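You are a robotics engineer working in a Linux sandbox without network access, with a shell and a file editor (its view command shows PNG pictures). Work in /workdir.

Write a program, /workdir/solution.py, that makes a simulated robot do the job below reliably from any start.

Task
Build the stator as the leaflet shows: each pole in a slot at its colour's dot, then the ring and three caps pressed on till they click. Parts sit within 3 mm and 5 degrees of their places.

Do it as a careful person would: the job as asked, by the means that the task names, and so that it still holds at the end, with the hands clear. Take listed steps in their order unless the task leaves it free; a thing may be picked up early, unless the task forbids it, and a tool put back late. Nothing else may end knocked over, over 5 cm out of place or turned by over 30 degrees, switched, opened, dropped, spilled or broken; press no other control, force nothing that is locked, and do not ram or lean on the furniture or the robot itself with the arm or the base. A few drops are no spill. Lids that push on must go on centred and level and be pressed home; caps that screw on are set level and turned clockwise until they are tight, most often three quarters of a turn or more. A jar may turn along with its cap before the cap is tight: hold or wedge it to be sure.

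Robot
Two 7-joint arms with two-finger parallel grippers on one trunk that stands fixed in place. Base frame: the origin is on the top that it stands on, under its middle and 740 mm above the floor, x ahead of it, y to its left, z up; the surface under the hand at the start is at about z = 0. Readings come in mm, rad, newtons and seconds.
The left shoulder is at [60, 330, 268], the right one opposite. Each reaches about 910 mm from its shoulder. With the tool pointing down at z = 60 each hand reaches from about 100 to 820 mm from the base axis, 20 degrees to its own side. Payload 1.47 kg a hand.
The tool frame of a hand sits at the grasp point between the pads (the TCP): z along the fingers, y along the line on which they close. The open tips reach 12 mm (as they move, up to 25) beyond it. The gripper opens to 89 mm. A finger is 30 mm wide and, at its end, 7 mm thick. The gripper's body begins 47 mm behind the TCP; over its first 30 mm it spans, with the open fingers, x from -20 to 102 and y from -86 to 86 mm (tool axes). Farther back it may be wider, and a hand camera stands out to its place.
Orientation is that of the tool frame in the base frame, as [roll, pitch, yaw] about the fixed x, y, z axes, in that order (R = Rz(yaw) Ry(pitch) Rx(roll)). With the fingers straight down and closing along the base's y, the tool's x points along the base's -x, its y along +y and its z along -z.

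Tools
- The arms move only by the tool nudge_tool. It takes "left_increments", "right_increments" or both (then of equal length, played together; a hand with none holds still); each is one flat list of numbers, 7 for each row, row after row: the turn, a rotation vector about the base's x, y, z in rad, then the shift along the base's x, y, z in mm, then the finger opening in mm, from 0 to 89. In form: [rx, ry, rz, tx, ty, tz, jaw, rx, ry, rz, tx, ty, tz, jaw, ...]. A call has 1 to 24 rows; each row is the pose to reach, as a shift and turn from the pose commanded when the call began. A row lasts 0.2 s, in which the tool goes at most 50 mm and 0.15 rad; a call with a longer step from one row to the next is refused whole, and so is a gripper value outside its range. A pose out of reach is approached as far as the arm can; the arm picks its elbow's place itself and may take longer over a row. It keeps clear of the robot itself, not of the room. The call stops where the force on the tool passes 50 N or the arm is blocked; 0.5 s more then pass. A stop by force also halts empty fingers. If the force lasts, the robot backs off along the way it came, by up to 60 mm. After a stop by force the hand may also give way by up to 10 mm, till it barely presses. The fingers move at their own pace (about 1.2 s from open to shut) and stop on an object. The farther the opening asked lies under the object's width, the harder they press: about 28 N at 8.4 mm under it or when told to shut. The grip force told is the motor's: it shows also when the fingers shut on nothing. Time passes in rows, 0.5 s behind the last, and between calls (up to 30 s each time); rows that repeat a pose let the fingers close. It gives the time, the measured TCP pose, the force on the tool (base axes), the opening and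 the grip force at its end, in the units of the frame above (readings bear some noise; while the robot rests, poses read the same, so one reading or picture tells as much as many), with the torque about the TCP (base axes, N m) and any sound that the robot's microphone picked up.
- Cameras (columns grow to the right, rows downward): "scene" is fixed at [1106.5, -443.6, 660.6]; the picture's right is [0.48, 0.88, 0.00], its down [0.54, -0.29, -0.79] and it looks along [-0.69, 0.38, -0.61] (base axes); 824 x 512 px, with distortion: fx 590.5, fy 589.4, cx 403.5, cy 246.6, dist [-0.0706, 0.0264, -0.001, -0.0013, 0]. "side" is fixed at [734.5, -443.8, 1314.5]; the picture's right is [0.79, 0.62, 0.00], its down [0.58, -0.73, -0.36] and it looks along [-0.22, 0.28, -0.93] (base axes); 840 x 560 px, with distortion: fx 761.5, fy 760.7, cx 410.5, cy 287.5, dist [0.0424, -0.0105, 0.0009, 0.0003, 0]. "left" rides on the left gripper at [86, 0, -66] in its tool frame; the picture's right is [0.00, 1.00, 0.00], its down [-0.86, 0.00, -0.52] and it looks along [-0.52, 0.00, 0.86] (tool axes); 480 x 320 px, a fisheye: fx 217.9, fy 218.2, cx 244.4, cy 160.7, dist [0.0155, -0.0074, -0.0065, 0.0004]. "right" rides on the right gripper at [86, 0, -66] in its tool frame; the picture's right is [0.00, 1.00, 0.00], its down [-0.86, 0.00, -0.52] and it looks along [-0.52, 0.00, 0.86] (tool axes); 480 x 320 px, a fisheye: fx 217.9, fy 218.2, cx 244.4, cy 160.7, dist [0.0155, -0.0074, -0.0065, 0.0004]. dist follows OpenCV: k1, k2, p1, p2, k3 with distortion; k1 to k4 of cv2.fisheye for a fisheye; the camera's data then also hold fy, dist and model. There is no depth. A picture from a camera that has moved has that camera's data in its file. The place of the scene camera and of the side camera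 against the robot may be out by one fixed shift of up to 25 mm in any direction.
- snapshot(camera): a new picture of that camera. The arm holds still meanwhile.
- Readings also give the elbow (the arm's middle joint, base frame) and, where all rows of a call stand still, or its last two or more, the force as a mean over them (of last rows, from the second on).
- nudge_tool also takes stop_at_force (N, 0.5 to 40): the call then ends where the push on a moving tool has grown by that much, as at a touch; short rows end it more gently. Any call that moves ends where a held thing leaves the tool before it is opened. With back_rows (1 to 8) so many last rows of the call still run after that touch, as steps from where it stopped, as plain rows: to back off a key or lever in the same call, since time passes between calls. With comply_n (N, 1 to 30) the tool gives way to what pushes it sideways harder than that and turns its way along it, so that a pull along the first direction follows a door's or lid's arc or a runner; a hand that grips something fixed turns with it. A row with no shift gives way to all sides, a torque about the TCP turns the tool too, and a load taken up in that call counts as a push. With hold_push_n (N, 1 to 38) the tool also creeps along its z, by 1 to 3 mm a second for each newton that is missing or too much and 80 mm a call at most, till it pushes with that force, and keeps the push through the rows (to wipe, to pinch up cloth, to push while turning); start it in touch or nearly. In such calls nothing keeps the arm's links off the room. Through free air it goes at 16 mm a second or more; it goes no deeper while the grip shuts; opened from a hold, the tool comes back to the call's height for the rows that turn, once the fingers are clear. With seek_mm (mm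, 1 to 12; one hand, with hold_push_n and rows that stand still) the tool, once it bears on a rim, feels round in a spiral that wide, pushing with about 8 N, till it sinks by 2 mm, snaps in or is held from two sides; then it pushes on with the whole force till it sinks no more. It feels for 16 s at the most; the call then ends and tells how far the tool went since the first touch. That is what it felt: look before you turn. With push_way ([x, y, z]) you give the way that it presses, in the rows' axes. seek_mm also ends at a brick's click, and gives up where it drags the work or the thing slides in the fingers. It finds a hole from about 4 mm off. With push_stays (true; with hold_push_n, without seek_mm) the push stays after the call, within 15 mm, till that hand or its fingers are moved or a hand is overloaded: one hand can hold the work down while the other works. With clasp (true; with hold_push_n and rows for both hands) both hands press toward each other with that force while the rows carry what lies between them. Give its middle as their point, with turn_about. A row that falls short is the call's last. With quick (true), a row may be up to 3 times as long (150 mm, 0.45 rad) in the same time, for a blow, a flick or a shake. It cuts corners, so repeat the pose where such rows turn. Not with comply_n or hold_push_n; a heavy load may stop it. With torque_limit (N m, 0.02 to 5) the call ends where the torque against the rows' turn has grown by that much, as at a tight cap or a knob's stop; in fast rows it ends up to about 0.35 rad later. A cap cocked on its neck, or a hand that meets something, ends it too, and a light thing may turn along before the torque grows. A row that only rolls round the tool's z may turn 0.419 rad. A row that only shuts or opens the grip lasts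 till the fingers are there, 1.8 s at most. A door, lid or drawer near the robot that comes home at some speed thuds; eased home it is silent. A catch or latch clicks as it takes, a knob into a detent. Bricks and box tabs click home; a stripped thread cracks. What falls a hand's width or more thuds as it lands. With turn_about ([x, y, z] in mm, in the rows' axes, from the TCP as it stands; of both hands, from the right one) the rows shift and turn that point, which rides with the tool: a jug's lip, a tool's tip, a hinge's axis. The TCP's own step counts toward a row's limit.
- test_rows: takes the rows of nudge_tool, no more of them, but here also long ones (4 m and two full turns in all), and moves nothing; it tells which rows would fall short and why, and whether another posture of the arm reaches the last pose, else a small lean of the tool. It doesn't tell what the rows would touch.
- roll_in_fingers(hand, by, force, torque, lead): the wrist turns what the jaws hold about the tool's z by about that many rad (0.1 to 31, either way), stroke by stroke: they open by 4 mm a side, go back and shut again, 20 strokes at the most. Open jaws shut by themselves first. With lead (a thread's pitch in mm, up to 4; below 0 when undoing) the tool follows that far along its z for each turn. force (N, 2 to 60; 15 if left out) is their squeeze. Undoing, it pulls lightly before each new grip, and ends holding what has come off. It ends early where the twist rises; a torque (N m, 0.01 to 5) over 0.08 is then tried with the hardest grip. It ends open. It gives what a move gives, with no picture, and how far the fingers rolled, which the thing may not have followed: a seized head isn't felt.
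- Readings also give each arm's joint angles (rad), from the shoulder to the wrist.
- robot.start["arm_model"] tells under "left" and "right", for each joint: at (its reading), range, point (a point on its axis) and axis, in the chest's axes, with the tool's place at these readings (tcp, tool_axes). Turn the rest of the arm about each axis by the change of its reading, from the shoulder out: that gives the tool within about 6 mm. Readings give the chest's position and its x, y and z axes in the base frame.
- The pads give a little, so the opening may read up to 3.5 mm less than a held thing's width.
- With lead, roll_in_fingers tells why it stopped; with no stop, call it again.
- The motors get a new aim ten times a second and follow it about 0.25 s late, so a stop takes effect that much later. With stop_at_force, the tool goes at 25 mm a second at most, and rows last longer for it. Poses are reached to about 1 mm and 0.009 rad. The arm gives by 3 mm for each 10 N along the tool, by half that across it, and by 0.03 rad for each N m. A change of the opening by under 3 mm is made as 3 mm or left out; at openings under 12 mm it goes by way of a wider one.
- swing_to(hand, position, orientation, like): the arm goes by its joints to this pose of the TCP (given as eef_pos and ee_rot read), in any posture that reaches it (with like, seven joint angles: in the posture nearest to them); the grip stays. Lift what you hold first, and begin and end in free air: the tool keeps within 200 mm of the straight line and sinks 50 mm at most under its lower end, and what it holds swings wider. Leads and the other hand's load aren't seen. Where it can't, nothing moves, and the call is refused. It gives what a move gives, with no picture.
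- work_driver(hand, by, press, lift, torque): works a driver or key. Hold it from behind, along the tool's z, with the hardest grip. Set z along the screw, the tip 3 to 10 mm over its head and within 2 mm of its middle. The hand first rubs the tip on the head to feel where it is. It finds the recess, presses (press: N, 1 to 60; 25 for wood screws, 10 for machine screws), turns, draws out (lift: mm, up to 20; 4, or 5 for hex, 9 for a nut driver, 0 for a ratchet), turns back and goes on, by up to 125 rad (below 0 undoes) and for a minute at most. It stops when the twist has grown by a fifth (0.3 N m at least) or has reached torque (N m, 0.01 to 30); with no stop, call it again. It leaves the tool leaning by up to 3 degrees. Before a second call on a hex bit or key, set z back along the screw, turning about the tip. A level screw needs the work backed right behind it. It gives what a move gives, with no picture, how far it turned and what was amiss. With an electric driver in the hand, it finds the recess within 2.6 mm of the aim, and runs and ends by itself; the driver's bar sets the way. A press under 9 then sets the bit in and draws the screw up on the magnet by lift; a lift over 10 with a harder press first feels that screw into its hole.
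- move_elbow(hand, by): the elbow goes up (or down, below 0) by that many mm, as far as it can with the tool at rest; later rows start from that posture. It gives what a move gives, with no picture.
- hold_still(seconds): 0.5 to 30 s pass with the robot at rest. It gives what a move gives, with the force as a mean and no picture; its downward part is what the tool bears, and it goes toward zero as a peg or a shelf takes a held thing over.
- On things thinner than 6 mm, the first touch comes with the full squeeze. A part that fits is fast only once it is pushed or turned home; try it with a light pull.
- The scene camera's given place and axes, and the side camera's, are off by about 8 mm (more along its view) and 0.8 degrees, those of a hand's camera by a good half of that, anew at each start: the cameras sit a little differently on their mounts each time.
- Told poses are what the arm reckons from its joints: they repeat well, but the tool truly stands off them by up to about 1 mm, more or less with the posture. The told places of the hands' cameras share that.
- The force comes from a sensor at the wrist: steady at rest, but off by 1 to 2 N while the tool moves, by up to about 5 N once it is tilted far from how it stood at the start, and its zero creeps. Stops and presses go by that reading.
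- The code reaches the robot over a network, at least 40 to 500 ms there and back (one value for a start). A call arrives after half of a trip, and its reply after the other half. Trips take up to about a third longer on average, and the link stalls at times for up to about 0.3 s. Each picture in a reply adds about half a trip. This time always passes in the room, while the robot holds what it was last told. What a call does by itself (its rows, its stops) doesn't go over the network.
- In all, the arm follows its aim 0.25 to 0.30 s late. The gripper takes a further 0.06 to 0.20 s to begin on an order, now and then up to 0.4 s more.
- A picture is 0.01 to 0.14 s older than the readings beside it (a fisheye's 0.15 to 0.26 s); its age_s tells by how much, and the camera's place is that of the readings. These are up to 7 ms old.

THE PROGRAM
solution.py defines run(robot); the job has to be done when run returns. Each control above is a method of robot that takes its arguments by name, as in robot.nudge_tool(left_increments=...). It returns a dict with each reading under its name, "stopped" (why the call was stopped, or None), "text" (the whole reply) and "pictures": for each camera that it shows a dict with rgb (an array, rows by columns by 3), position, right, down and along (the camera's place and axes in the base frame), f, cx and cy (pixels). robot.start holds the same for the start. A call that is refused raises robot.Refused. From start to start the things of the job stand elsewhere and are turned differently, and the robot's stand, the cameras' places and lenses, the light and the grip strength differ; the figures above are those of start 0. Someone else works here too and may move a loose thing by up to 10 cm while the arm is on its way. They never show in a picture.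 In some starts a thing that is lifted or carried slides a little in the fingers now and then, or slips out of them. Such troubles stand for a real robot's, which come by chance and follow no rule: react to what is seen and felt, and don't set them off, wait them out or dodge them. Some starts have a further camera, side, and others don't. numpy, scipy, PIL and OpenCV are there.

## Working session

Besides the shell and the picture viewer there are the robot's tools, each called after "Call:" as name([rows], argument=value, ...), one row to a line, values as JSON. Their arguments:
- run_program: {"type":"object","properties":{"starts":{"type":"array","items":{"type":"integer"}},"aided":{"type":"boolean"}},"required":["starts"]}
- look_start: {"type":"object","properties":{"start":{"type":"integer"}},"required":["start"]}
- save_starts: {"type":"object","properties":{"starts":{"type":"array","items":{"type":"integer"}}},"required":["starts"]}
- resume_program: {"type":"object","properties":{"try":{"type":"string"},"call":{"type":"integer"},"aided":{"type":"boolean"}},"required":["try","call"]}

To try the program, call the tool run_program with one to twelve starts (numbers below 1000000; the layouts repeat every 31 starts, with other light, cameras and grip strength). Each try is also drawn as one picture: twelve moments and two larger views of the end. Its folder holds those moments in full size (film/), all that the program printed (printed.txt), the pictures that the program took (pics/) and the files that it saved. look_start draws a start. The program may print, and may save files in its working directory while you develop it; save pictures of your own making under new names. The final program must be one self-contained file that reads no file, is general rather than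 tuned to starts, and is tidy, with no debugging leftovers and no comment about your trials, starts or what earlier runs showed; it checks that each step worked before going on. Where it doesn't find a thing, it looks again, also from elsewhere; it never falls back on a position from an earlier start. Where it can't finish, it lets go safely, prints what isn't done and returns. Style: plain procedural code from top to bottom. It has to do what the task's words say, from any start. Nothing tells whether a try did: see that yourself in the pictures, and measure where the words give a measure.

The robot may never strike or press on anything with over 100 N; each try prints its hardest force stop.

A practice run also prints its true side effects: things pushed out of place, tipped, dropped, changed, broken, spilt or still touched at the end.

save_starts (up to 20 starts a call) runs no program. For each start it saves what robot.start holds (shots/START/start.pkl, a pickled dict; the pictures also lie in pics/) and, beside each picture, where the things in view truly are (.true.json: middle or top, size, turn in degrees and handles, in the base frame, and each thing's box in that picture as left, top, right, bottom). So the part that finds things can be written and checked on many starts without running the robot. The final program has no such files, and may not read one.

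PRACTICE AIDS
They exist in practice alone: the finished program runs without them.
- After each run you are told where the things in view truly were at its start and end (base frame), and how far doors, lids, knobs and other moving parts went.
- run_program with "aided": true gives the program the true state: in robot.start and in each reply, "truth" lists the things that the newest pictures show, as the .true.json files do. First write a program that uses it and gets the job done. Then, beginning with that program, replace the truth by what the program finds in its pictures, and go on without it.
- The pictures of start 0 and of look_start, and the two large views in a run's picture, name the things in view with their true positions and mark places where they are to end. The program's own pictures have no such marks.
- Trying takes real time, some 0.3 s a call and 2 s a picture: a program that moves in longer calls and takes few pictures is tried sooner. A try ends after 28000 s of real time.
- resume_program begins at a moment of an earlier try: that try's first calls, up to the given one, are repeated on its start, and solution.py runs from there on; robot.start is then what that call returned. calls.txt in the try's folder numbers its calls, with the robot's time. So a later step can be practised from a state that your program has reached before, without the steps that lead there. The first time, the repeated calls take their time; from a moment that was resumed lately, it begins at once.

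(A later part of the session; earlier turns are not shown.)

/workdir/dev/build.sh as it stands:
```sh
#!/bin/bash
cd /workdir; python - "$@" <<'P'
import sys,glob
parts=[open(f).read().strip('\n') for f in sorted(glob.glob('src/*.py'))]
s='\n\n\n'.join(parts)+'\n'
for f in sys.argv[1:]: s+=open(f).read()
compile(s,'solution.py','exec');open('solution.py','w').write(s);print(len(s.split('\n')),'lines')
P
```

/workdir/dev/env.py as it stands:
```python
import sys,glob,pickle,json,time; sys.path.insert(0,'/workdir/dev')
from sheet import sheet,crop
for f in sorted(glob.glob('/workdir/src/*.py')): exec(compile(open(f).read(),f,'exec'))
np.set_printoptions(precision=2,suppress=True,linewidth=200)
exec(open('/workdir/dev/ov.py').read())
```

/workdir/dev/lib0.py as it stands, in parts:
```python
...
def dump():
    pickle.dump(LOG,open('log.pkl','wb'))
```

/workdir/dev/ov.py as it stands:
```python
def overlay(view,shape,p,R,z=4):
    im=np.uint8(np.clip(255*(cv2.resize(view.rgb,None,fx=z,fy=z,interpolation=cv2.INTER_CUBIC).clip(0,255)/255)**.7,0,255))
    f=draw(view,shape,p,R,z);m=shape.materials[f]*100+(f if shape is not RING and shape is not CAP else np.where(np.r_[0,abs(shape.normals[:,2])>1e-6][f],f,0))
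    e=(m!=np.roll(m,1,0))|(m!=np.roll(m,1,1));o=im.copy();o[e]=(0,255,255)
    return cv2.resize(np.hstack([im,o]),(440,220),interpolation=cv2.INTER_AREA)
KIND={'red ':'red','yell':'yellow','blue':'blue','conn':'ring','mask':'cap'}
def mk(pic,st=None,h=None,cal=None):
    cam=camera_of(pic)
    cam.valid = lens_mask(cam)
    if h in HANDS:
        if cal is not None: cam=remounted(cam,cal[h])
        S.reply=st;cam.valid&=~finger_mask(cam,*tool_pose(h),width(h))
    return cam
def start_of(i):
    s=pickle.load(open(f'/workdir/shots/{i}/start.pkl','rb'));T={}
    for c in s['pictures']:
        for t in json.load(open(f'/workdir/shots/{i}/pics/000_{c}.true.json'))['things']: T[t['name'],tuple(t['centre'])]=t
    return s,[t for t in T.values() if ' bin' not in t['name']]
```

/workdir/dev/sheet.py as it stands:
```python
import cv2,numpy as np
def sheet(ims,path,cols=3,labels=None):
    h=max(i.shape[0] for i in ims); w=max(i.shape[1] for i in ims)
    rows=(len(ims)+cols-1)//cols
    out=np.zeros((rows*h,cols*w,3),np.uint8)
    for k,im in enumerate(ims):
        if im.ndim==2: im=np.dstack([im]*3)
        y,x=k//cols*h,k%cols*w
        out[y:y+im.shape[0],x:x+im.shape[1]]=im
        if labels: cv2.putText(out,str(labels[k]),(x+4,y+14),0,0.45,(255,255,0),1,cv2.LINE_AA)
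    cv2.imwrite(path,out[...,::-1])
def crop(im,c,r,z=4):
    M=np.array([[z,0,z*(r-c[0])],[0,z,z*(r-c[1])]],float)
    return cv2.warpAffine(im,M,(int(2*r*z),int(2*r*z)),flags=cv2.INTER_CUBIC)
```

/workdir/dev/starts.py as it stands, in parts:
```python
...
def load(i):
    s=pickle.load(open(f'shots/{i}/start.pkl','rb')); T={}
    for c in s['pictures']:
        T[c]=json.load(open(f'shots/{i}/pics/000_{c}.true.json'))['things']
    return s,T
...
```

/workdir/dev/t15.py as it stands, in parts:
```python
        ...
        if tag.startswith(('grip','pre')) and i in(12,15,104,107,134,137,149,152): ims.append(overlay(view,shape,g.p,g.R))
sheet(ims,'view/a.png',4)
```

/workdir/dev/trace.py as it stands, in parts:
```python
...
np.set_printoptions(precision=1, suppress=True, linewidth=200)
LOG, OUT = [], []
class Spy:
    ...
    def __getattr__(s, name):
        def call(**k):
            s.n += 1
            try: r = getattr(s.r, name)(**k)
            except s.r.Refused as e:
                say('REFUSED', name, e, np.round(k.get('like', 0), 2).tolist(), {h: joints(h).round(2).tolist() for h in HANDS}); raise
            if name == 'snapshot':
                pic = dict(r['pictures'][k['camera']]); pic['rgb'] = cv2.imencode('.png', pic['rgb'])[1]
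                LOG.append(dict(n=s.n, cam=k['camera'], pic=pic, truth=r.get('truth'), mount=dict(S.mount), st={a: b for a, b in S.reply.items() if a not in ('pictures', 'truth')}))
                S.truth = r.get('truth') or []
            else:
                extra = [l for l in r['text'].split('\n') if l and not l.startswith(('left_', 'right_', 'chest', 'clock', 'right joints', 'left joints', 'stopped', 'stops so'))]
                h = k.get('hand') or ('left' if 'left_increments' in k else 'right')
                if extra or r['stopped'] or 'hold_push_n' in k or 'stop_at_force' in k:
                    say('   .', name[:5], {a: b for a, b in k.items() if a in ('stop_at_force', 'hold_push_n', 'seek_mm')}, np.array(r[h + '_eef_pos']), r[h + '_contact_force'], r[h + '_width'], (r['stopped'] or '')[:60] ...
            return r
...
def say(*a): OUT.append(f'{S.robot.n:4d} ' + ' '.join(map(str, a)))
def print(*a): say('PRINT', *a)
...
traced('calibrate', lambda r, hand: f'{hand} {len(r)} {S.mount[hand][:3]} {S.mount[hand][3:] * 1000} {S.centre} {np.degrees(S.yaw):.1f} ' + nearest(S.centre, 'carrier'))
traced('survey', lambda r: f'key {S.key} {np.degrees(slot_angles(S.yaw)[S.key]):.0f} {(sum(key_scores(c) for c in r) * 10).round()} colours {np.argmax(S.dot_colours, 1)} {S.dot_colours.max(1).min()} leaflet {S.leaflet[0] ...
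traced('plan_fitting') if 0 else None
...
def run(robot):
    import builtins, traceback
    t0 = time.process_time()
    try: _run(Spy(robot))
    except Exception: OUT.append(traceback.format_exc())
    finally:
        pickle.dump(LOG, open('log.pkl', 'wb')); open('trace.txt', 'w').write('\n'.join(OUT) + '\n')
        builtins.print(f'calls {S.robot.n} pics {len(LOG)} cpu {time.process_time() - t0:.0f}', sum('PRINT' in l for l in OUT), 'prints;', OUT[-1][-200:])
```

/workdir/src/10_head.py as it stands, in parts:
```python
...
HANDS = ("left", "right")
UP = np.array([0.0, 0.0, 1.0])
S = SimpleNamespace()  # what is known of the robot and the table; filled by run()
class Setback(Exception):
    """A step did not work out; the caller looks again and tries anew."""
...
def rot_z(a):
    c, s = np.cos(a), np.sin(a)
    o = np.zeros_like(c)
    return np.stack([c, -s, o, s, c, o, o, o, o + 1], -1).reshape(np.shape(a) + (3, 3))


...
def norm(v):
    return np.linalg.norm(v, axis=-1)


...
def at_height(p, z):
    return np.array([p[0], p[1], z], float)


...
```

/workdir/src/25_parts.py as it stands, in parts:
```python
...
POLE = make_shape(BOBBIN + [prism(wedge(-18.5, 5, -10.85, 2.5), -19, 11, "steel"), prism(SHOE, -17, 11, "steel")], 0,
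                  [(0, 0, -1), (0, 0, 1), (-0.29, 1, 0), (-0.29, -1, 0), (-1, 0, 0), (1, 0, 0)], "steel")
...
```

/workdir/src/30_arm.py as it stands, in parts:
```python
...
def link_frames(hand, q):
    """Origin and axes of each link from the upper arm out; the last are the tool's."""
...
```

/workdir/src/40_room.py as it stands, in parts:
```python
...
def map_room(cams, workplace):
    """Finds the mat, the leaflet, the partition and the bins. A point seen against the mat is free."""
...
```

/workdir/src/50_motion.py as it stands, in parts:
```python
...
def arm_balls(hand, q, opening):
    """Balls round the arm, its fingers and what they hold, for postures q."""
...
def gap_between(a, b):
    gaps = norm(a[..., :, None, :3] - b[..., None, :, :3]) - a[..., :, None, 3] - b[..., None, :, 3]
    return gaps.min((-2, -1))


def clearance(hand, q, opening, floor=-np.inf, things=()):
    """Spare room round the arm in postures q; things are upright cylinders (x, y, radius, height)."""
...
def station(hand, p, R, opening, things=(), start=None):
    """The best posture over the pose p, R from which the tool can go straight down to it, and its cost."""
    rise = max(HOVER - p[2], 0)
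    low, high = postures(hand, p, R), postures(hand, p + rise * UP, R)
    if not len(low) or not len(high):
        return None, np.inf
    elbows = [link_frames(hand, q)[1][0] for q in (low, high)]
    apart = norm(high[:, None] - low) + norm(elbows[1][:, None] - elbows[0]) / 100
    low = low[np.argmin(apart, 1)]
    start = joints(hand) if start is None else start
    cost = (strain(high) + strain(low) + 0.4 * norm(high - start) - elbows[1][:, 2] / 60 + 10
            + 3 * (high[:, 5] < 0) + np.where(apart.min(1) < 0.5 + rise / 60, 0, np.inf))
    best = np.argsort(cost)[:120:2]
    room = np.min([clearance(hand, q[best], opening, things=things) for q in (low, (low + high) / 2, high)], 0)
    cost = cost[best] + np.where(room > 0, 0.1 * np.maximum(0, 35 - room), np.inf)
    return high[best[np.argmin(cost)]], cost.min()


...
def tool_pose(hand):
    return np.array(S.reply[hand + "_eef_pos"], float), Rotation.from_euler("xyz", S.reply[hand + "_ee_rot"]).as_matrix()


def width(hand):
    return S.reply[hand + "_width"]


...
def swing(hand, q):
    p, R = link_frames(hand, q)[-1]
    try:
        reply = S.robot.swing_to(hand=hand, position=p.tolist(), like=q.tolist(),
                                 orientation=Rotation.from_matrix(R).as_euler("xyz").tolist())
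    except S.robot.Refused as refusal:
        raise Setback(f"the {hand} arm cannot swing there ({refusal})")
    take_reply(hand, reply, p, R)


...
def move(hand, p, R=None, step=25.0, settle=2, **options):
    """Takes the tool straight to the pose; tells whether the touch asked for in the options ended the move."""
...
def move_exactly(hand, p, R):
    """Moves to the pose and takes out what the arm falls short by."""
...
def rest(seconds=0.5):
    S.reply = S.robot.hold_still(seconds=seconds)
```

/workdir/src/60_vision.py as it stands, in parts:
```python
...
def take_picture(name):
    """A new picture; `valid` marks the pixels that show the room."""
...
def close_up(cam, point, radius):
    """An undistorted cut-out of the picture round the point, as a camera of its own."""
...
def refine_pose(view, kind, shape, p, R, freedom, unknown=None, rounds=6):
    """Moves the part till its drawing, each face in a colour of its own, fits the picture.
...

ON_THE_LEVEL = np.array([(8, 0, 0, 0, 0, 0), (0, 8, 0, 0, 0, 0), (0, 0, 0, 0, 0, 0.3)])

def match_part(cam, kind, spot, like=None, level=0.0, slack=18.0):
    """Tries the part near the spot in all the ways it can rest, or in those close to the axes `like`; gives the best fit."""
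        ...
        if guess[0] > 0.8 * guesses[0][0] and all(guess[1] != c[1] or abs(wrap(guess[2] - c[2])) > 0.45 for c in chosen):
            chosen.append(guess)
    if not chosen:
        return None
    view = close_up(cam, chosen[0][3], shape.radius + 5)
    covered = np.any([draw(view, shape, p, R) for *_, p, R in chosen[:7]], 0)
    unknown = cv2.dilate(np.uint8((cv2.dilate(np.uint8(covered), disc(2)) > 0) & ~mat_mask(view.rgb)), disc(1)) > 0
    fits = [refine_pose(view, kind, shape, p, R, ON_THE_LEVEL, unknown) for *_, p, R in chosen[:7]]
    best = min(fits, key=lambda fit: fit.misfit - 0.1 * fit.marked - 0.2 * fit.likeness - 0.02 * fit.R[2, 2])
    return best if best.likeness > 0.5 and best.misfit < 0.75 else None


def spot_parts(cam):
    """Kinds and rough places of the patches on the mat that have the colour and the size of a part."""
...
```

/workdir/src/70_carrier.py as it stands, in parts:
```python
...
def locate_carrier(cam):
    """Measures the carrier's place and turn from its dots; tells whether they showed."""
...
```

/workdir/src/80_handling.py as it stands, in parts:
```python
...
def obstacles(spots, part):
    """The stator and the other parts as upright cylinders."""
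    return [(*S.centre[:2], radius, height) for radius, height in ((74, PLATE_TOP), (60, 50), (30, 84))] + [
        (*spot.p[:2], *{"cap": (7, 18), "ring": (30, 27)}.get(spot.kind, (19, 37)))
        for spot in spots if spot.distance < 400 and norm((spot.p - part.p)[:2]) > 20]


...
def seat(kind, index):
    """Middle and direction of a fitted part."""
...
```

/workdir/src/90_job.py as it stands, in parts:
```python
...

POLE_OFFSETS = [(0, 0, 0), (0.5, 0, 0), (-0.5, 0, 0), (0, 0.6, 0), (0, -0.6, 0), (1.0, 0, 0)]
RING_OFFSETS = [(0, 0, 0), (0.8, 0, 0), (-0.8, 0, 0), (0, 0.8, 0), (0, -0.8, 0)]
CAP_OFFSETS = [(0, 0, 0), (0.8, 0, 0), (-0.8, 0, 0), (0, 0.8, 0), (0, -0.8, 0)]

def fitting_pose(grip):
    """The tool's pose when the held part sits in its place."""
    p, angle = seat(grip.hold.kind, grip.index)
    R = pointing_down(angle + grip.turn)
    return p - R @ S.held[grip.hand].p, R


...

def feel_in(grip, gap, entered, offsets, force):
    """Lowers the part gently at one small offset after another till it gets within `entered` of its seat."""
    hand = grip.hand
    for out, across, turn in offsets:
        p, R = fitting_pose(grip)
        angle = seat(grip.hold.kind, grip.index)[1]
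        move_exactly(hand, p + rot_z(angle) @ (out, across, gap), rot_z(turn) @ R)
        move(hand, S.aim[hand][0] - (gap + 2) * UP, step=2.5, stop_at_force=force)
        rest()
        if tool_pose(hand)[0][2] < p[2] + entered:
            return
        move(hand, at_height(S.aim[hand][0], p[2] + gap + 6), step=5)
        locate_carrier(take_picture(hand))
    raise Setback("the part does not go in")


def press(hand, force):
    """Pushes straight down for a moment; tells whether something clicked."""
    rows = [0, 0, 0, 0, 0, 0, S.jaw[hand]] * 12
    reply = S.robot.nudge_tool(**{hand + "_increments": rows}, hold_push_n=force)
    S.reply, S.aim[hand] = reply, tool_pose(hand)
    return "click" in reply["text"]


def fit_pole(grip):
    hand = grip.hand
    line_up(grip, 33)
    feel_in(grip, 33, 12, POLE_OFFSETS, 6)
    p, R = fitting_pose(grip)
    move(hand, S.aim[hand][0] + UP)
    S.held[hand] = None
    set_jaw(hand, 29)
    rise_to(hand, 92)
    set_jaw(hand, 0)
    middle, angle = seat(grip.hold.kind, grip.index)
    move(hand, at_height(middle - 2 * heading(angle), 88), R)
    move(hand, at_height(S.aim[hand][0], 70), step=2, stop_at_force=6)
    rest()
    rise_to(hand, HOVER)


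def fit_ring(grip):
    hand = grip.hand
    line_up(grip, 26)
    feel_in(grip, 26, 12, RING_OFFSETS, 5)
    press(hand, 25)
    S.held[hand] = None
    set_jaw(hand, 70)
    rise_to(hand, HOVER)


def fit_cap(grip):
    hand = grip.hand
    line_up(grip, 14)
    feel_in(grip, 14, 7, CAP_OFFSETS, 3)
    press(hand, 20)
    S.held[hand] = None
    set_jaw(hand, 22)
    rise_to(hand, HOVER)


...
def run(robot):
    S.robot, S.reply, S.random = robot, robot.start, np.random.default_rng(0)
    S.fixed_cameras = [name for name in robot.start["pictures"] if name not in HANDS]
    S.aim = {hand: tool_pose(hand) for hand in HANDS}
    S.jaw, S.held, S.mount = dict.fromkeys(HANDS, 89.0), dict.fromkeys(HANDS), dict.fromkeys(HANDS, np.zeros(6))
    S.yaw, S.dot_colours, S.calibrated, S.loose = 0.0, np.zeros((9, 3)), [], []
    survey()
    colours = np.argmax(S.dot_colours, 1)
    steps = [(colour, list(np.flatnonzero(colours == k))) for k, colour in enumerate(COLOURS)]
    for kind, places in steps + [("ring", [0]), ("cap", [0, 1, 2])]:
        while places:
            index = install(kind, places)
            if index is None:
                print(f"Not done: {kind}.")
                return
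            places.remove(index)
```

```bash
cd /workdir; grep -v "^ *[0-9]*    \. " runs/011_start12/trace.txt | grep -v locate_carrier | cut -c1-190 | head -70
```

```text
  55 calibrate -> right 8 [-5.7  0.6  3.8] [-4.2 -5.9  6.2] [ 363.5 -255.1    0. ] 381.3 stat[363, -256, 32]y-129t0
  83 calibrate -> left 8 [ 2.5 -0.3  7. ] [ 5.6 -6.2  7.2] [ 364.4 -254.8    0. ] 381.1 stat[363, -256, 32]y-129t0
  83 survey -> key 3 501 [ 0.  0.  2. 86.  6.  0.  0.  0.  0.] colours [0 1 2 0 1 2 0 1 2] 12.0 leaflet [490. -45.   0.] loose [('re', np.float64(16.9)), ('re', np.float64(17.8)), ('ye', np.
  91 match_part -> red [ 504.5 -324.1   19. ] y-68.3 up1.0 mis0.09 mk0.8 li1.06 red [504, -324, 19]y-68t0
  91 pick_up right cost 2.6 index 0 tilt 0>0 [ 0.  -1.1 37.5]
  96 match_part -> red [ 504.3 -324.1   19. ] y-68.4 up1.0 mis0.11 mk1.0 li1.09 red [504, -324, 19]y-68t0
  99 match_part -> red [ 503.9 -324.6   19. ] y-68.7 up1.0 mis0.16 mk1.0 li1.08 red [504, -324, 19]y-68t0
 110 pick_up -> held [-0.3 -1.1 37.8] w23.5
 157 install -> ==== red 0 clock 206.2
 165 match_part -> red [ 188.1 -270.6   19. ] y-133.8 up1.0 mis0.08 mk1.0 li0.99 red [187, -271, 19]y-134t0
 165 pick_up left cost 5.6 index 3 tilt 0>0 [ 0.  -1.1 37.5]
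 170 match_part -> red [ 188.6 -270.4   19. ] y-134.0 up1.0 mis0.07 mk1.0 li1.00 red [187, -271, 19]y-134t0
 173 match_part -> red [ 187.9 -270.3   19. ] y-134.4 up1.0 mis0.10 mk1.0 li1.02 red [187, -271, 19]y-134t0
 184 pick_up -> held [-0.2 -1.1 37.6] w23.5
 192 PRINT red: stopped in row 1 (left hand): the held thing left the tool; the commanded pose is now the measured one; trying again.
 202 match_part -> red NONE at [ 331.5 -229.5   15. ] stat[363, -256, 32]y-129t0
 209 match_part -> red [206.4 -63.2  19. ] y-4.0 up1.0 mis0.10 mk1.0 li1.08 red [205, -64, 19]y-4t0
 209 pick_up right cost 6.0 index 6 tilt 0>0 [ 0.  -1.1 37.5]
 224 match_part -> red [205.4 -63.8  19. ] y-3.2 up1.0 mis0.14 mk1.0 li1.04 red [205, -64, 19]y-4t0
 227 match_part -> red [205.5 -64.3  19. ] y-3.6 up1.0 mis0.17 mk1.0 li1.07 red [205, -64, 19]y-4t0
 238 pick_up -> held [-0.4 -1.1 37.4] w23.5
 316 PRINT red: the part does not go in; trying again.
 319 set_down right [220.  20.   0.] cost 3.5
 328 match_part -> red [219.7  20.6  19. ] y-28.8 up1.0 mis0.12 mk0.9 li0.93 red [220, 20, 19]y-29t0
 328 pick_up right cost 2.0 index 6 tilt 0>0 [ 0.  -1.1 37.5]
 332 match_part -> red [220.3  20.4  19. ] y-28.9 up1.0 mis0.11 mk1.0 li1.08 red [220, 20, 19]y-29t0
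 335 match_part -> red [220.   19.3  19. ] y-29.2 up1.0 mis0.15 mk1.0 li1.10 red [220, 20, 19]y-29t0
 346 pick_up -> held [-0.  -1.1 38. ] w23.5
 350 PRINT red: stopped in row 1 (right hand): the held thing left the tool; the commanded pose is now the measured one; trying again.
 357 match_part -> red [ 391.8 -375.5   13.3] y-168.7 up-0.0 mis0.18 mk-0.2 li0.92 red [391, -378, 13]y-170t90
 357 PRINT red: no hand can take the part where it lies; trying again.
 363 match_part -> red [ 391.6 -376.2   13.3] y-170.4 up-0.0 mis0.18 mk-0.2 li0.90 red [391, -378, 13]y-170t90
 363 PRINT red: no hand can take the part where it lies; trying again.
 369 match_part -> red [ 391.4 -376.1   13.3] y-170.3 up-0.0 mis0.19 mk-0.2 li0.91 red [391, -378, 13]y-170t90
 369 PRINT red: no hand can take the part where it lies; trying again.
 375 match_part -> red [ 392.3 -378.8   13.3] y-171.1 up0.0 mis0.24 mk0.9 li0.90 red [391, -378, 13]y-170t90
 375 pick_up right cost 2.5 index None tilt -15>55 [ 4.   0.  14.4]
 379 match_part -> red [ 392.  -379.1   13.3] y-170.6 up0.0 mis0.32 mk1.0 li0.84 red [391, -378, 13]y-170t90
 382 match_part -> red [ 391.6 -379.1   13.3] y-171.3 up0.0 mis0.29 mk1.0 li1.01 red [391, -378, 13]y-170t90
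 393 pick_up -> held [ 3.6  0.  15.3] w38.9
 393 set_down right [ 400. -600.    0.] cost 6.7
 408 match_part -> red [ 400.4 -599.5   19. ] y151.2 up1.0 mis0.06 mk1.0 li0.98 red [400, -600, 19]y151t0
 408 pick_up right cost 2.8 index 6 tilt 0>0 [ 0.  -1.1 37.5]
 412 match_part -> red [ 400.5 -599.4   19. ] y151.8 up1.0 mis0.16 mk1.0 li1.10 red [400, -600, 19]y151t0
 415 match_part -> red [ 400.4 -598.6   19. ] y151.4 up1.0 mis0.25 mk1.0 li1.09 red [400, -600, 19]y151t0
 426 pick_up -> held [-1.  -1.1 37.1] w23.5
 450 install -> ==== red 6 clock 668.6
 456 match_part -> red [ 227.2 -104.3   13.3] y-10.3 up0.0 mis0.40 mk1.0 li0.69 red [227, -107, 13]y-10t90
 456 PRINT red: no hand can take the part where it lies; trying again.
 462 match_part -> red [ 227.4 -104.2   13.3] y-10.5 up0.0 mis0.37 mk1.0 li0.67 red [227, -107, 13]y-10t90
 462 PRINT red: no hand can take the part where it lies; trying again.
 468 match_part -> red [ 227.4 -104.7   13.3] y-9.8 up0.0 mis0.29 mk1.0 li0.61 red [227, -107, 13]y-10t90
 468 PRINT red: no hand can take the part where it lies; trying again.
 474 match_part -> red [ 227.  -104.4   13.3] y-10.3 up0.0 mis0.43 mk1.0 li0.74 red [227, -107, 13]y-10t90
 474 PRINT red: no hand can take the part where it lies; trying again.
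 480 match_part -> red [ 227.2 -104.5   13.3] y-10.6 up0.0 mis0.33 mk0.9 li0.63 red [227, -107, 13]y-10t90
 480 PRINT red: no hand can take the part where it lies; trying again.
 486 match_part -> red [ 227.1 -104.2   13.3] y-10.5 up0.0 mis0.45 mk0.4 li0.80 red [227, -107, 13]y-10t90
 486 PRINT red: no hand can take the part where it lies; trying again.
 492 match_part -> red [ 226.9 -104.1   13.3] y-10.0 up0.0 mis0.45 mk1.0 li0.84 red [227, -107, 13]y-10t90
 492 PRINT red: no hand can take the part where it lies; trying again.
 498 match_part -> red [ 227.5 -104.8   13.3] y-10.1 up0.0 mis0.29 mk0.0 li0.62 red [227, -107, 13]y-10t90
 498 pick_up right cost 3.9 index None tilt -15>55 [ 4.   0.  14.4]
 502 match_part -> red [ 226.8 -104.1   13.3] y-10.6 up0.0 mis0.43 mk0.8 li0.84 red [227, -107, 13]y-10t90
 505 match_part -> red [ 227.1 -104.6   13.3] y-10.6 up0.0 mis0.34 mk1.0 li0.96 red [227, -107, 13]y-10t90
 516 pick_up -> held [ 4.2  0.  14.6] w38.9
 516 set_down right [ 480. -440.    0.] cost 7.3
 529 match_part -> red [ 480.  -441.2   19. ] y-51.0 up1.0 mis0.08 mk1.0 li1.08 red [479, -441, 19]y-51t0
 529 pick_up right cost 3.5 index 3 tilt 0>0 [ 0.  -1.1 37.5]
 533 match_part -> red [ 479.3 -441.5   19. ] y-50.7 up1.0 mis0.11 mk0.7 li1.07 red [479, -441, 19]y-51t0
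```

```bash
cd /workdir; grep -E "PRINT|REFUSED|====" runs/011_start12/trace.txt | cut -c1-150 | awk '{$1="";print}' | uniq -c
```

```text
      1  install -> ==== red 0 clock 206.2
      1  PRINT red: stopped in row 1 (left hand): the held thing left the tool; the commanded pose is now the measured one; trying again.
      1  PRINT red: the part does not go in; trying again.
      1  PRINT red: stopped in row 1 (right hand): the held thing left the tool; the commanded pose is now the measured one; trying again.
      3  PRINT red: no hand can take the part where it lies; trying again.
      1  install -> ==== red 6 clock 668.6
      7  PRINT red: no hand can take the part where it lies; trying again.
      1  PRINT red: stopped in row 5 (right hand): the held thing left the tool; the commanded pose is now the measured one; trying again.
      1  install -> ==== red 3 clock 916.9
      1  PRINT yellow: the part is no longer where it was; trying again.
      1  PRINT yellow: the part does not go in; trying again.
      1  install -> ==== yellow 1 clock 1153.5
      1  install -> ==== yellow 4 clock 1234.7
      1  install -> ==== yellow 7 clock 1301.1
      1  REFUSED swing_to it found no way there; nothing moved [0.32, 0.39, 1.13, 1.65, -0.09, 1.5, 0.56] {'left': [0.23, 0.66, 1.24, 1.12, -0.06, 2.09, -
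      1  PRINT blue: the left arm cannot swing there (it found no way there; nothing moved); trying again.
      1  PRINT blue: the part does not go in; trying again.
      1  PRINT blue: stopped in row 4 (right hand): the held thing left the tool; the commanded pose is now the measured one; trying again.
      3  PRINT blue: the part does not go in; trying again.
      1  install -> ==== blue 2 clock 2064.5
      1  install -> ==== blue 8 clock 2132.1
      1  install -> ==== blue 5 clock 2278.8
      1  install -> ==== ring 0 clock 2372.9
      1  install -> ==== cap 2 clock 2433.6
      1  install -> ==== cap 1 clock 2514.6
      1  install -> ==== cap 0 clock 2573.8
```

```bash
cd /workdir; cat > dev/held.py <<'E'
exec(open('dev/env.py').read())
import sys
L=pickle.load(open(f'runs/{sys.argv[1]}/log.pkl','rb'));last=None
for e in L:
    h=e['cam']
    if h not in HANDS or not 8<e['st'][h+'_width']<56 or e['st'][h+'_finger_force']<10: last=None; continue
    S.reply=e['st'];p,R=tool_pose(h)
    t=min(e['truth'],key=lambda t:norm(np.array(t['centre'])-p-R[:,2]*25));d=(np.array(t['centre'])-p)@R
    if last is None: print(f"\n{e['n']} {t['name'][:4]} w{width(h)}",end=' ')
    last=1;print(f"{d.round(1)}t{t['tilt']}",end=' ')
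E
python dev/held.py 011_start12 | cut -c1-200; sed -n '/^ 238 /,/^ 316 /p' runs/011_start12/trace.txt | cut -c1-170; sed -n '/^ 110 /,/^ 157 /p' runs/011_start12/trace.txt | cut -c1-170;  tail -32 runs/011_start12/trace.txt | grep -v match_p| cut -c1-200
```

```text
113 red  w23.5 [ 0.8 -1.6 37.6]t0 [ 1.1 -1.7 37.8]t0 [ 0.7 -1.5 37.6]t0 [ 1.4 -1.7 37.7]t0 
241 red  w23.5 [ 0.1 -1.1 36.9]t0 [ 0.5 -0.8 37.7]t0 [ 0.6 -1.5 37.7]t0 [ 0.4 -1.6 37.7]t0 [ 0.1 -1.2 37.1]t0 [ 0.1 -1.  37.5]t0 [ 0.  -1.1 37.5]t0 [ 0.4 -1.  37.4]t0 
431 red  w23.5 [-0.4 -1.1 37.7]t0 [-0.4 -1.3 38. ]t0 
579 red  w23.5 [ 1.6 -1.  38. ]t1 [ 1.5 -1.8 38.5]t1 [ 1.7 -1.5 38.1]t1 
648 yell w23.5 [ 1.3  2.1 37.8]t0 [ 1.4  2.3 37.6]t0 [ 1.7  2.  37.5]t1 [ 1.1  1.9 37.6]t0 [ 1.   2.2 37.1]t0 [ 1.3  2.3 37.9]t0 [ 1.2  1.7 37.2]t0 [ 1.1  2.3 37.4]t0 
746 yell w23.5 [ 0.9  1.9 36.9]t0 [ 0.8  1.8 37. ]t0 [ 1.1  2.1 37. ]t0 
805 yell w23.5 [ 1.   1.4 37.2]t0 [ 1.   1.3 37.9]t0 [ 1.   1.1 37.2]t0 
865 yell w23.5 [ 0.8 -0.6 38.1]t0 [ 0.8 -1.3 38.4]t0 
928 blue w23.5 [ 1.2  1.9 38.1]t0 [ 0.7  1.7 37.8]t0 [ 1.2  1.7 37.5]t0 [ 1.2  1.6 36.9]t0 [ 0.7  1.9 37.7]t0 [ 1.   1.7 37.8]t0 [ 1.3  2.2 37.7]t0 [ 1.6  1.9 37.6]t0 
1060 blue w23.5 [ 1.7  1.8 38. ]t0 [ 1.4  1.4 37.7]t0 [ 1.4  2.1 37.6]t0 [ 1.4  2.1 37.5]t0 [ 1.4  2.1 37.5]t1 [ 1.8  2.3 37.5]t1 [ 0.9  1.9 38. ]t0 [ 1.5  1.8 38.1]t0 
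1168 blue w23.5 [ 1.3  2.1 37.9]t1 [ 0.8  2.2 37.5]t1 [ 1.8  1.7 37.5]t1 [ 1.4  1.5 38. ]t1 [ 1.5  1.9 38.1]t0 [ 1.3  1.4 37.5]t1 [ 0.8  2.4 38.2]t1 [ 1.1  2.4 38.1]t0 
1276 blue w23.5 [ 0.8  2.2 37.1]t0 [ 1.2  2.  37.2]t0 [ 0.3  1.3 37. ]t0 [ 0.6  1.5 37.3]t0 [ 1.4  1.5 37.4]t0 [ 0.9  2.1 37.8]t0 [ 0.4  2.  37.3]t0 [ 0.9  1.5 37.1]t0 
1384 blue w23.5 [ 0.4  1.2 37.7]t0 [ 0.9  2.2 38. ]t0 [ 0.4  2.1 37.7]t0 [ 1.3  1.4 37.6]t0 [ 0.7  1.3 38. ]t0 
1468 blue w23.5 [ 1.4  1.7 37.3]t0 [ 1.7  1.8 37.2]t0 
1526 blue w23.5 [ 0.2 -1.2 37.1]t0 [-0.8 -0.8 37.6]t0 [ 0.4 -0.7 37.6]t0 [-0.6 -0.8 37.9]t0 [-0.3 -1.5 37. ]t0 [ 0.1 -0.5 37.6]t0 
1634 conn w51.5 [ 1.3  0.4 18.1]t0 [ 0.8  0.3 17.8]t0 
1678 mask w12.9 [-1.2 -0.3 19.8]t2 [-1.2  0.3 20. ]t2 
1717 mask w12.9 [ 0.1  1.  20.8]t0 [ 0.2  0.7 21.1]t0 [ 0.5  0.4 21.4]t0 [ 0.4  0.5 20.8]t0 
1785 mask w12.9 [-1.8  0.6 21.8]t0 [-1.4  0.6 21.3]t0 
 238 pick_up -> held [-0.4 -1.1 37.4] w23.5
 241 locate_carrier -> True [363.38, -255.37] 381.31 stat[363, -256, 32]y-129t0
 244 locate_carrier -> True [363.24, -255.69] 381.31 stat[363, -256, 32]y-129t0
 252    . nudge {'stop_at_force': 6} [ 357.1 -297.2   90.6] [-1.0, 0.3, -0.1] 23.5 stopped in row 7 (right hand): the force on the tool changed []
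 256 locate_carrier -> True [363.35, -255.4] 381.30 stat[363, -256, 32]y-129t0
 264    . nudge {'stop_at_force': 6} [ 357.5 -297.3   90.6] [-0.8, 0.5, 0.3] 23.5 stopped in row 7 (right hand): the force on the tool changed []
 268 locate_carrier -> True [363.35, -255.36] 381.29 stat[363, -256, 32]y-129t0
 276    . nudge {'stop_at_force': 6} [ 357.9 -297.    91.6] [-0.9, 0.5, -0.3] 23.5 stopped in row 6 (right hand): the force on the tool changed []
 280 locate_carrier -> True [363.44, -255.34] 381.29 stat[363, -256, 32]y-129t0
 288    . nudge {'stop_at_force': 6} [ 357.9 -297.    90.9] [-1.4, 0.6, 0.4] 23.5 stopped in row 7 (right hand): the force on the tool changed []
 292 locate_carrier -> True [363.4, -255.51] 381.30 stat[363, -256, 32]y-129t0
 300    . nudge {'stop_at_force': 6} [ 357.6 -297.4   90.8] [-0.6, 0.3, 0.5] 23.5 stopped in row 7 (right hand): the force on the tool changed []
 304 locate_carrier -> True [363.43, -255.6] 381.30 stat[363, -256, 32]y-129t0
 312    . nudge {'stop_at_force': 6} [ 357.1 -298.    91.2] [-0.3, 0.6, -1.3] 23.5 stopped in row 7 (right hand): the force on the tool changed []
 316 locate_carrier -> True [363.25, -255.6] 381.31 stat[363, -256, 32]y-129t0
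 110 pick_up -> held [-0.3 -1.1 37.8] w23.5
 113 locate_carrier -> True [363.73, -255.19] 381.25 stat[363, -256, 32]y-129t0
 116 locate_carrier -> True [363.72, -255.5] 381.28 stat[363, -256, 32]y-129t0
 124    . nudge {'stop_at_force': 6} [ 403.5 -240.2   90.8] [0.0, 0.1, -1.5] 23.5 stopped in row 7 (right hand): the force on the tool changed []
 128 locate_carrier -> True [363.75, -255.4] 381.28 stat[363, -256, 32]y-129t0
 136    . nudge {'stop_at_force': 6} [ 404.2 -239.7   91.2] [-0.2, 0.0, -1.3] 23.5 stopped in row 7 (right hand): the force on the tool changed []
 140 locate_carrier -> True [363.85, -255.36] 381.28 stat[363, -256, 32]y-129t0
 148    . nudge {'stop_at_force': 6} [ 403.7 -239.9   68.9] [-0.5, 0.2, 0.5] 23.5 stopped in row 16 (right hand): the force on the tool change []
 155    . nudge {'stop_at_force': 6} [ 400.8 -241.    74.7] [-0.5, 0.4, 0.8] 0.0 stopped in row 9 (right hand): the force on the tool changed []
 157 install -> ==== red 0 clock 206.2
1674 pick_up -> held [-0.1  0.  20.4] w12.9
1678 locate_carrier -> True [364.24, -255.14] 21.38 stat[364, -255, 32]y-129t0
1681 locate_carrier -> True [364.6, -255.02] 21.31 stat[364, -255, 32]y-129t0
1689    . nudge {'stop_at_force': 3} [ 366.9 -235.2   92.4] [0.2, 0.0, 1.8] 12.9 stopped in row 7 (right hand): the force on the tool changed []
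1691    . nudge {'hold_push_n': 20} [ 368.8 -235.    89.3] [-7.1, -0.5, 21.5] 12.9  ['heard: snap']
1693 install -> ==== cap 2 clock 2433.6
1700 pick_up right cost 2.7 index 1 tilt 0>0 [ 0.  0. 21.]
1710    . nudge {'stop_at_force': 5} [ 588.  -498.7   30.3] [0.2, 0.1, 0.2] 36.1  []
1713 pick_up -> held [-0.   0.  21.4] w12.9
1717 locate_carrier -> True [364.13, -255.31] 21.35 stat[364, -255, 32]y-129t0
1720 locate_carrier -> True [363.74, -255.36] 21.35 stat[364, -255, 32]y-129t0
1728    . nudge {'stop_at_force': 3} [ 379.6 -267.4  101.5] [-0.6, 0.3, 1.4] 12.9 stopped in row 4 (right hand): the force on the tool changed []
1732 locate_carrier -> True [363.8, -255.28] 21.33 stat[364, -255, 32]y-129t0
1740    . nudge {'stop_at_force': 3} [ 379.3 -268.2  101.4] [0.0, 0.3, 0.9] 12.9 stopped in row 4 (right hand): the force on the tool changed []
1744 locate_carrier -> True [363.78, -255.46] 21.36 stat[364, -255, 32]y-129t0
1752    . nudge {'stop_at_force': 3} [ 378.7 -266.8   93.9] [-0.2, 0.1, 1.7] 12.9 stopped in row 7 (right hand): the force on the tool changed []
1754    . nudge {'hold_push_n': 20} [ 379.6 -267.    91.5] [-7.4, -1.9, 19.8] 12.9  ['heard: snap']
1756 install -> ==== cap 1 clock 2514.6
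1763 pick_up right cost 2.7 index 0 tilt 0>0 [ 0.  0. 21.]
1778    . nudge {'stop_at_force': 5} [ 608.9 -332.8   30.7] [0.0, 0.0, 0.5] 36.1  []
1781 pick_up -> held [-0.3  0.  21.8] w12.9
1785 locate_carrier -> True [364.25, -255.07] 21.23 stat[364, -255, 32]y-129t0
1788 locate_carrier -> True [364.46, -255.57] 21.43 stat[364, -255, 32]y-129t0
1796    . nudge {'stop_at_force': 3} [ 346.9 -261.6   94.2] [0.1, 0.0, 1.4] 12.9 stopped in row 7 (right hand): the force on the tool changed []
1798    . nudge {'hold_push_n': 20} [ 347.9 -261.3   90.5] [-7.1, 0.2, 19.6] 12.9  ['heard: snap, snap']
1800 install -> ==== cap 0 clock 2573.8
```

```bash
cd /workdir; grep REFUSED runs/011_start12/trace.txt; cat > dev/t16.py <<'E'
exec(open('dev/env.py').read())
import re
L=pickle.load(open('runs/011_start12/log.pkl','rb'))
def cam_of(e):
    pic=dict(e['pic']);pic['rgb']=cv2.imdecode(pic['rgb'],1);return mk(pic,e['st'],e['cam'],e['mount'])
S.held=dict.fromkeys(HANDS);S.jaw=dict.fromkeys(HANDS,89.);S.random=np.random.default_rng(0);S.calibrated=list(HANDS);S.loose=[]
S.centre=np.array([363.5,-255.3,0]);S.yaw=np.radians(21.3);map_room([cam_of(e) for e in L[:8]],S.centre)
l=[x for x in open('runs/011_start12/trace.txt') if 'REFUSED' in x][0]
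goal=np.array(eval(re.search(r'\[.*?\]',l).group()));qs={k:np.array(v) for k,v in eval(l[l.index('{'):]).items()}
path=np.linspace(qs['left'],goal,5)
print([gap_between(arm_balls('left',q,60),arm_balls('right',qs['right'],89)).round() for q in path],clearance('left',path,60),link_frames('left',path)[-1][0],link_frames('right',qs['right'])[-1][0])
ims=[]
for n in (357,375,456,492,498):
    e=[e for e in L if e['n']==n][0];cam=cam_of(e);sp=spot_parts(cam);t=np.array([391,-378,13] if n<400 else [227,-107,13.])
    print(n,[(s.kind,(s.p-t).round()) for s in sp if norm(s.p-t)<90])
    f=match_part(cam,'red',t);print(f.R[:,2]);ims.append(overlay(close_up(cam,f.p,45),POLE,f.p,f.R))
sheet(ims,'view/a.png',3)
E
python dev/t16.py
```

```text
 897 REFUSED swing_to it found no way there; nothing moved [0.32, 0.39, 1.13, 1.65, -0.09, 1.5, 0.56] {'left': [0.23, 0.66, 1.24, 1.12, -0.06, 2.09, -0.15], 'right': [-1.36, -0.37, -0.38, 2.06, -0.14, 1.43, 0.13]}
[np.float64(143.0), np.float64(111.0), np.float64(87.0), np.float64(56.0), np.float64(43.0)] [138.54 156.78 158.18 124.2   95.38] [[ 241.1   -82.09  388.58]
 [ 215.48 -106.24  363.12]
 [ 192.69 -124.55  334.72]
 [ 173.31 -137.16  304.38]
 [ 157.7  -144.32  273.1 ]] [ -36.68 -695.67  339.38]
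357 [('red', array([-9., 21., 11.]))]
[-0.2   0.98 -0.  ]
375 [('red', array([  5., -10.,  11.]))]
[ 0.16 -0.99  0.  ]
456 [('red', array([ 7., 16., 11.])), ('blue', array([-86., -20.,  11.])), ('ring', array([75.,  5., -1.]))]
[0.18 0.98 0.  ]
492 [('red', array([ 3., 13., 11.])), ('blue', array([-85., -21.,  11.])), ('ring', array([75.,  6., -1.]))]
[0.18 0.98 0.  ]
498 [('red', array([ 9., 16., 11.]))]
[0.17 0.98 0.  ]
```

View /workdir/view/a.png

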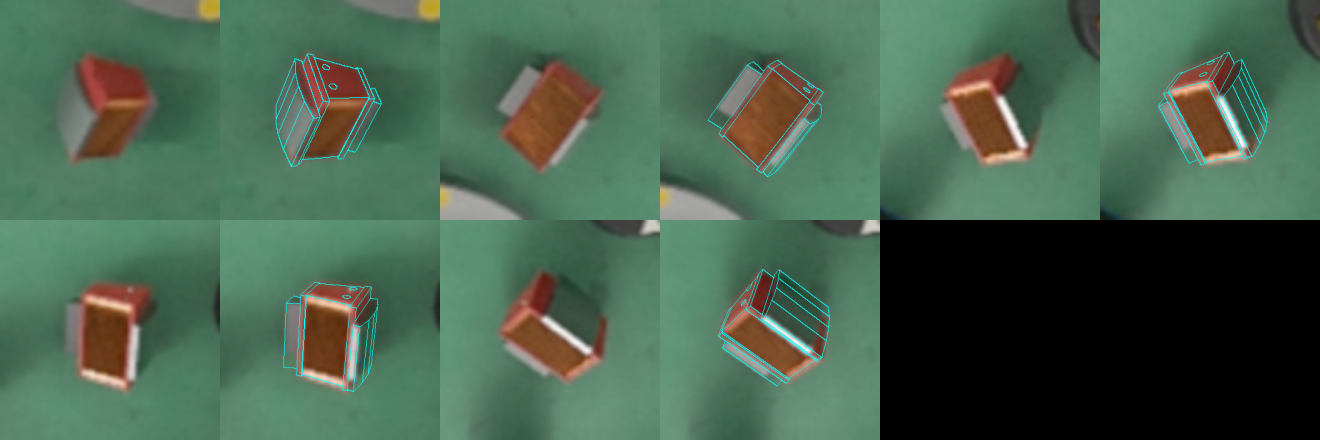

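```bash
cd /workdir; python - <<'E'
def sub(f,a,b):
    s=open(f).read();assert a in s,(f,a);open(f,'w').write(s.replace(a,b))
sub('src/80_handling.py','norm((spot.p - part.p)[:2]) > 20]','norm((spot.p - part.p)[:2]) > (40 if spot.kind == part.kind != "cap" else 12)]')
sub('src/60_vision.py','''    best = min(fits, key=lambda fit: fit.misfit - 0.1 * fit.marked - 0.2 * fit.likeness - 0.02 * fit.R[2, 2])
''','''    best = min(fits, key=doubt)
    if like is None and shape is POLE:  # end for end, a pole looks much the same
        best = min(best, refine_pose(view, kind, shape, best.p, best.R * (1, -1, -1), ON_THE_LEVEL, unknown), key=doubt)
''')
sub('src/60_vision.py','''ON_THE_LEVEL = ''','''def doubt(fit):
    return fit.misfit - 0.1 * fit.marked - 0.2 * fit.likeness - 0.02 * fit.R[2, 2]


ON_THE_LEVEL = ''')
sub('src/50_motion.py','''    best = np.argsort(cost)[:120:2]''','''    for refused in S.refused[hand]:
        cost += 4 * np.exp(-norm((high - refused)[:, :6]) ** 2 / 0.3)
    best = np.argsort(cost)[:120:2]''')
sub('src/50_motion.py','''    except S.robot.Refused as refusal:
''','''    except S.robot.Refused as refusal:
        S.refused[hand].append(q)
''')
sub('src/90_job.py','''    S.yaw, S.dot_colours,''','''    S.refused = {hand: [] for hand in HANDS}
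    S.yaw, S.dot_colours,''')
s=open('src/90_job.py').read()
a=s.index('def feel_in');b=s.index('def fit_pole')
s=s[:a]+'''def press(hand, force, **options):
    """Pushes straight down till the tool sinks no more; tells whether something snapped in."""
    S.reply = S.robot.nudge_tool(**{hand + "_increments": [0, 0, 0, 0, 0, 0, S.jaw[hand]] * 10}, hold_push_n=force, **options)
    S.aim[hand] = tool_pose(hand)
    return "snap" in S.reply["text"] or "click" in S.reply["text"]


def feel_in(grip, gap, entered, force):
    """Lowers the part gently and, where it meets a rim, feels round till it gets within `entered` of its seat."""
    hand = grip.hand
    for search in (2, 4):
        p, R = fitting_pose(grip)
        move_exactly(hand, p + gap * UP, R)
        move(hand, S.aim[hand][0] - (gap + 2) * UP, step=2.5, stop_at_force=4)
        rest()
        say('   first', (tool_pose(hand)[0] - p) @ rot_z(seat(grip.hold.kind, grip.index)[1]))
        if tool_pose(hand)[0][2] > p[2] + entered:
            press(hand, force, seek_mm=search)
            say('   after', (tool_pose(hand)[0] - p) @ rot_z(seat(grip.hold.kind, grip.index)[1]))
        if tool_pose(hand)[0][2] < p[2] + entered:
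            return
        move(hand, at_height(S.aim[hand][0], p[2] + gap + 6), step=5)
        locate_carrier(take_picture(hand))
    raise Setback("the part does not go in")


'''+s[b:]
s=s[:s.index('POLE_OFFSETS =')]+s[s.index('def fitting_pose'):]
s=s.replace('12, POLE_OFFSETS, 6)','12, 8)').replace('12, RING_OFFSETS, 5)','12, 10)').replace('7, CAP_OFFSETS, 3)','7, 8)')
open('src/90_job.py','w').write(s)
sub('dev/trace.py','''                if extra or r['stopped']''','''                CALLS.append((s.n, name, k, S.aim.copy(), {a: b for a, b in r.items() if a not in ('pictures', 'truth', 'text')}))
                if extra or r['stopped']''')
sub('dev/trace.py','LOG, OUT = [], []','LOG, OUT, CALLS = [], [], []')
sub('dev/trace.py',"pickle.dump(LOG, open('log.pkl', 'wb'));","pickle.dump(LOG, open('log.pkl', 'wb')); pickle.dump(CALLS, open('calls.pkl', 'wb'));")
sub('dev/trace.py',"(r['stopped'] or '')[:60]","(r['stopped'] or '')[14:].split(':', 1)[-1][:160 if 'seek_mm' in k else 25]")
sub('dev/trace.py',"round(s.trust, 1)","int(s.trust)")
E
cat > dev/short.py <<'E'

_install = install
def install(kind, places):
    if S.robot.n > 520: raise RuntimeError('enough')
    return _install(kind, places)
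E
dev/build.sh dev/trace.py dev/short.py
```

```text
1410 lines
```

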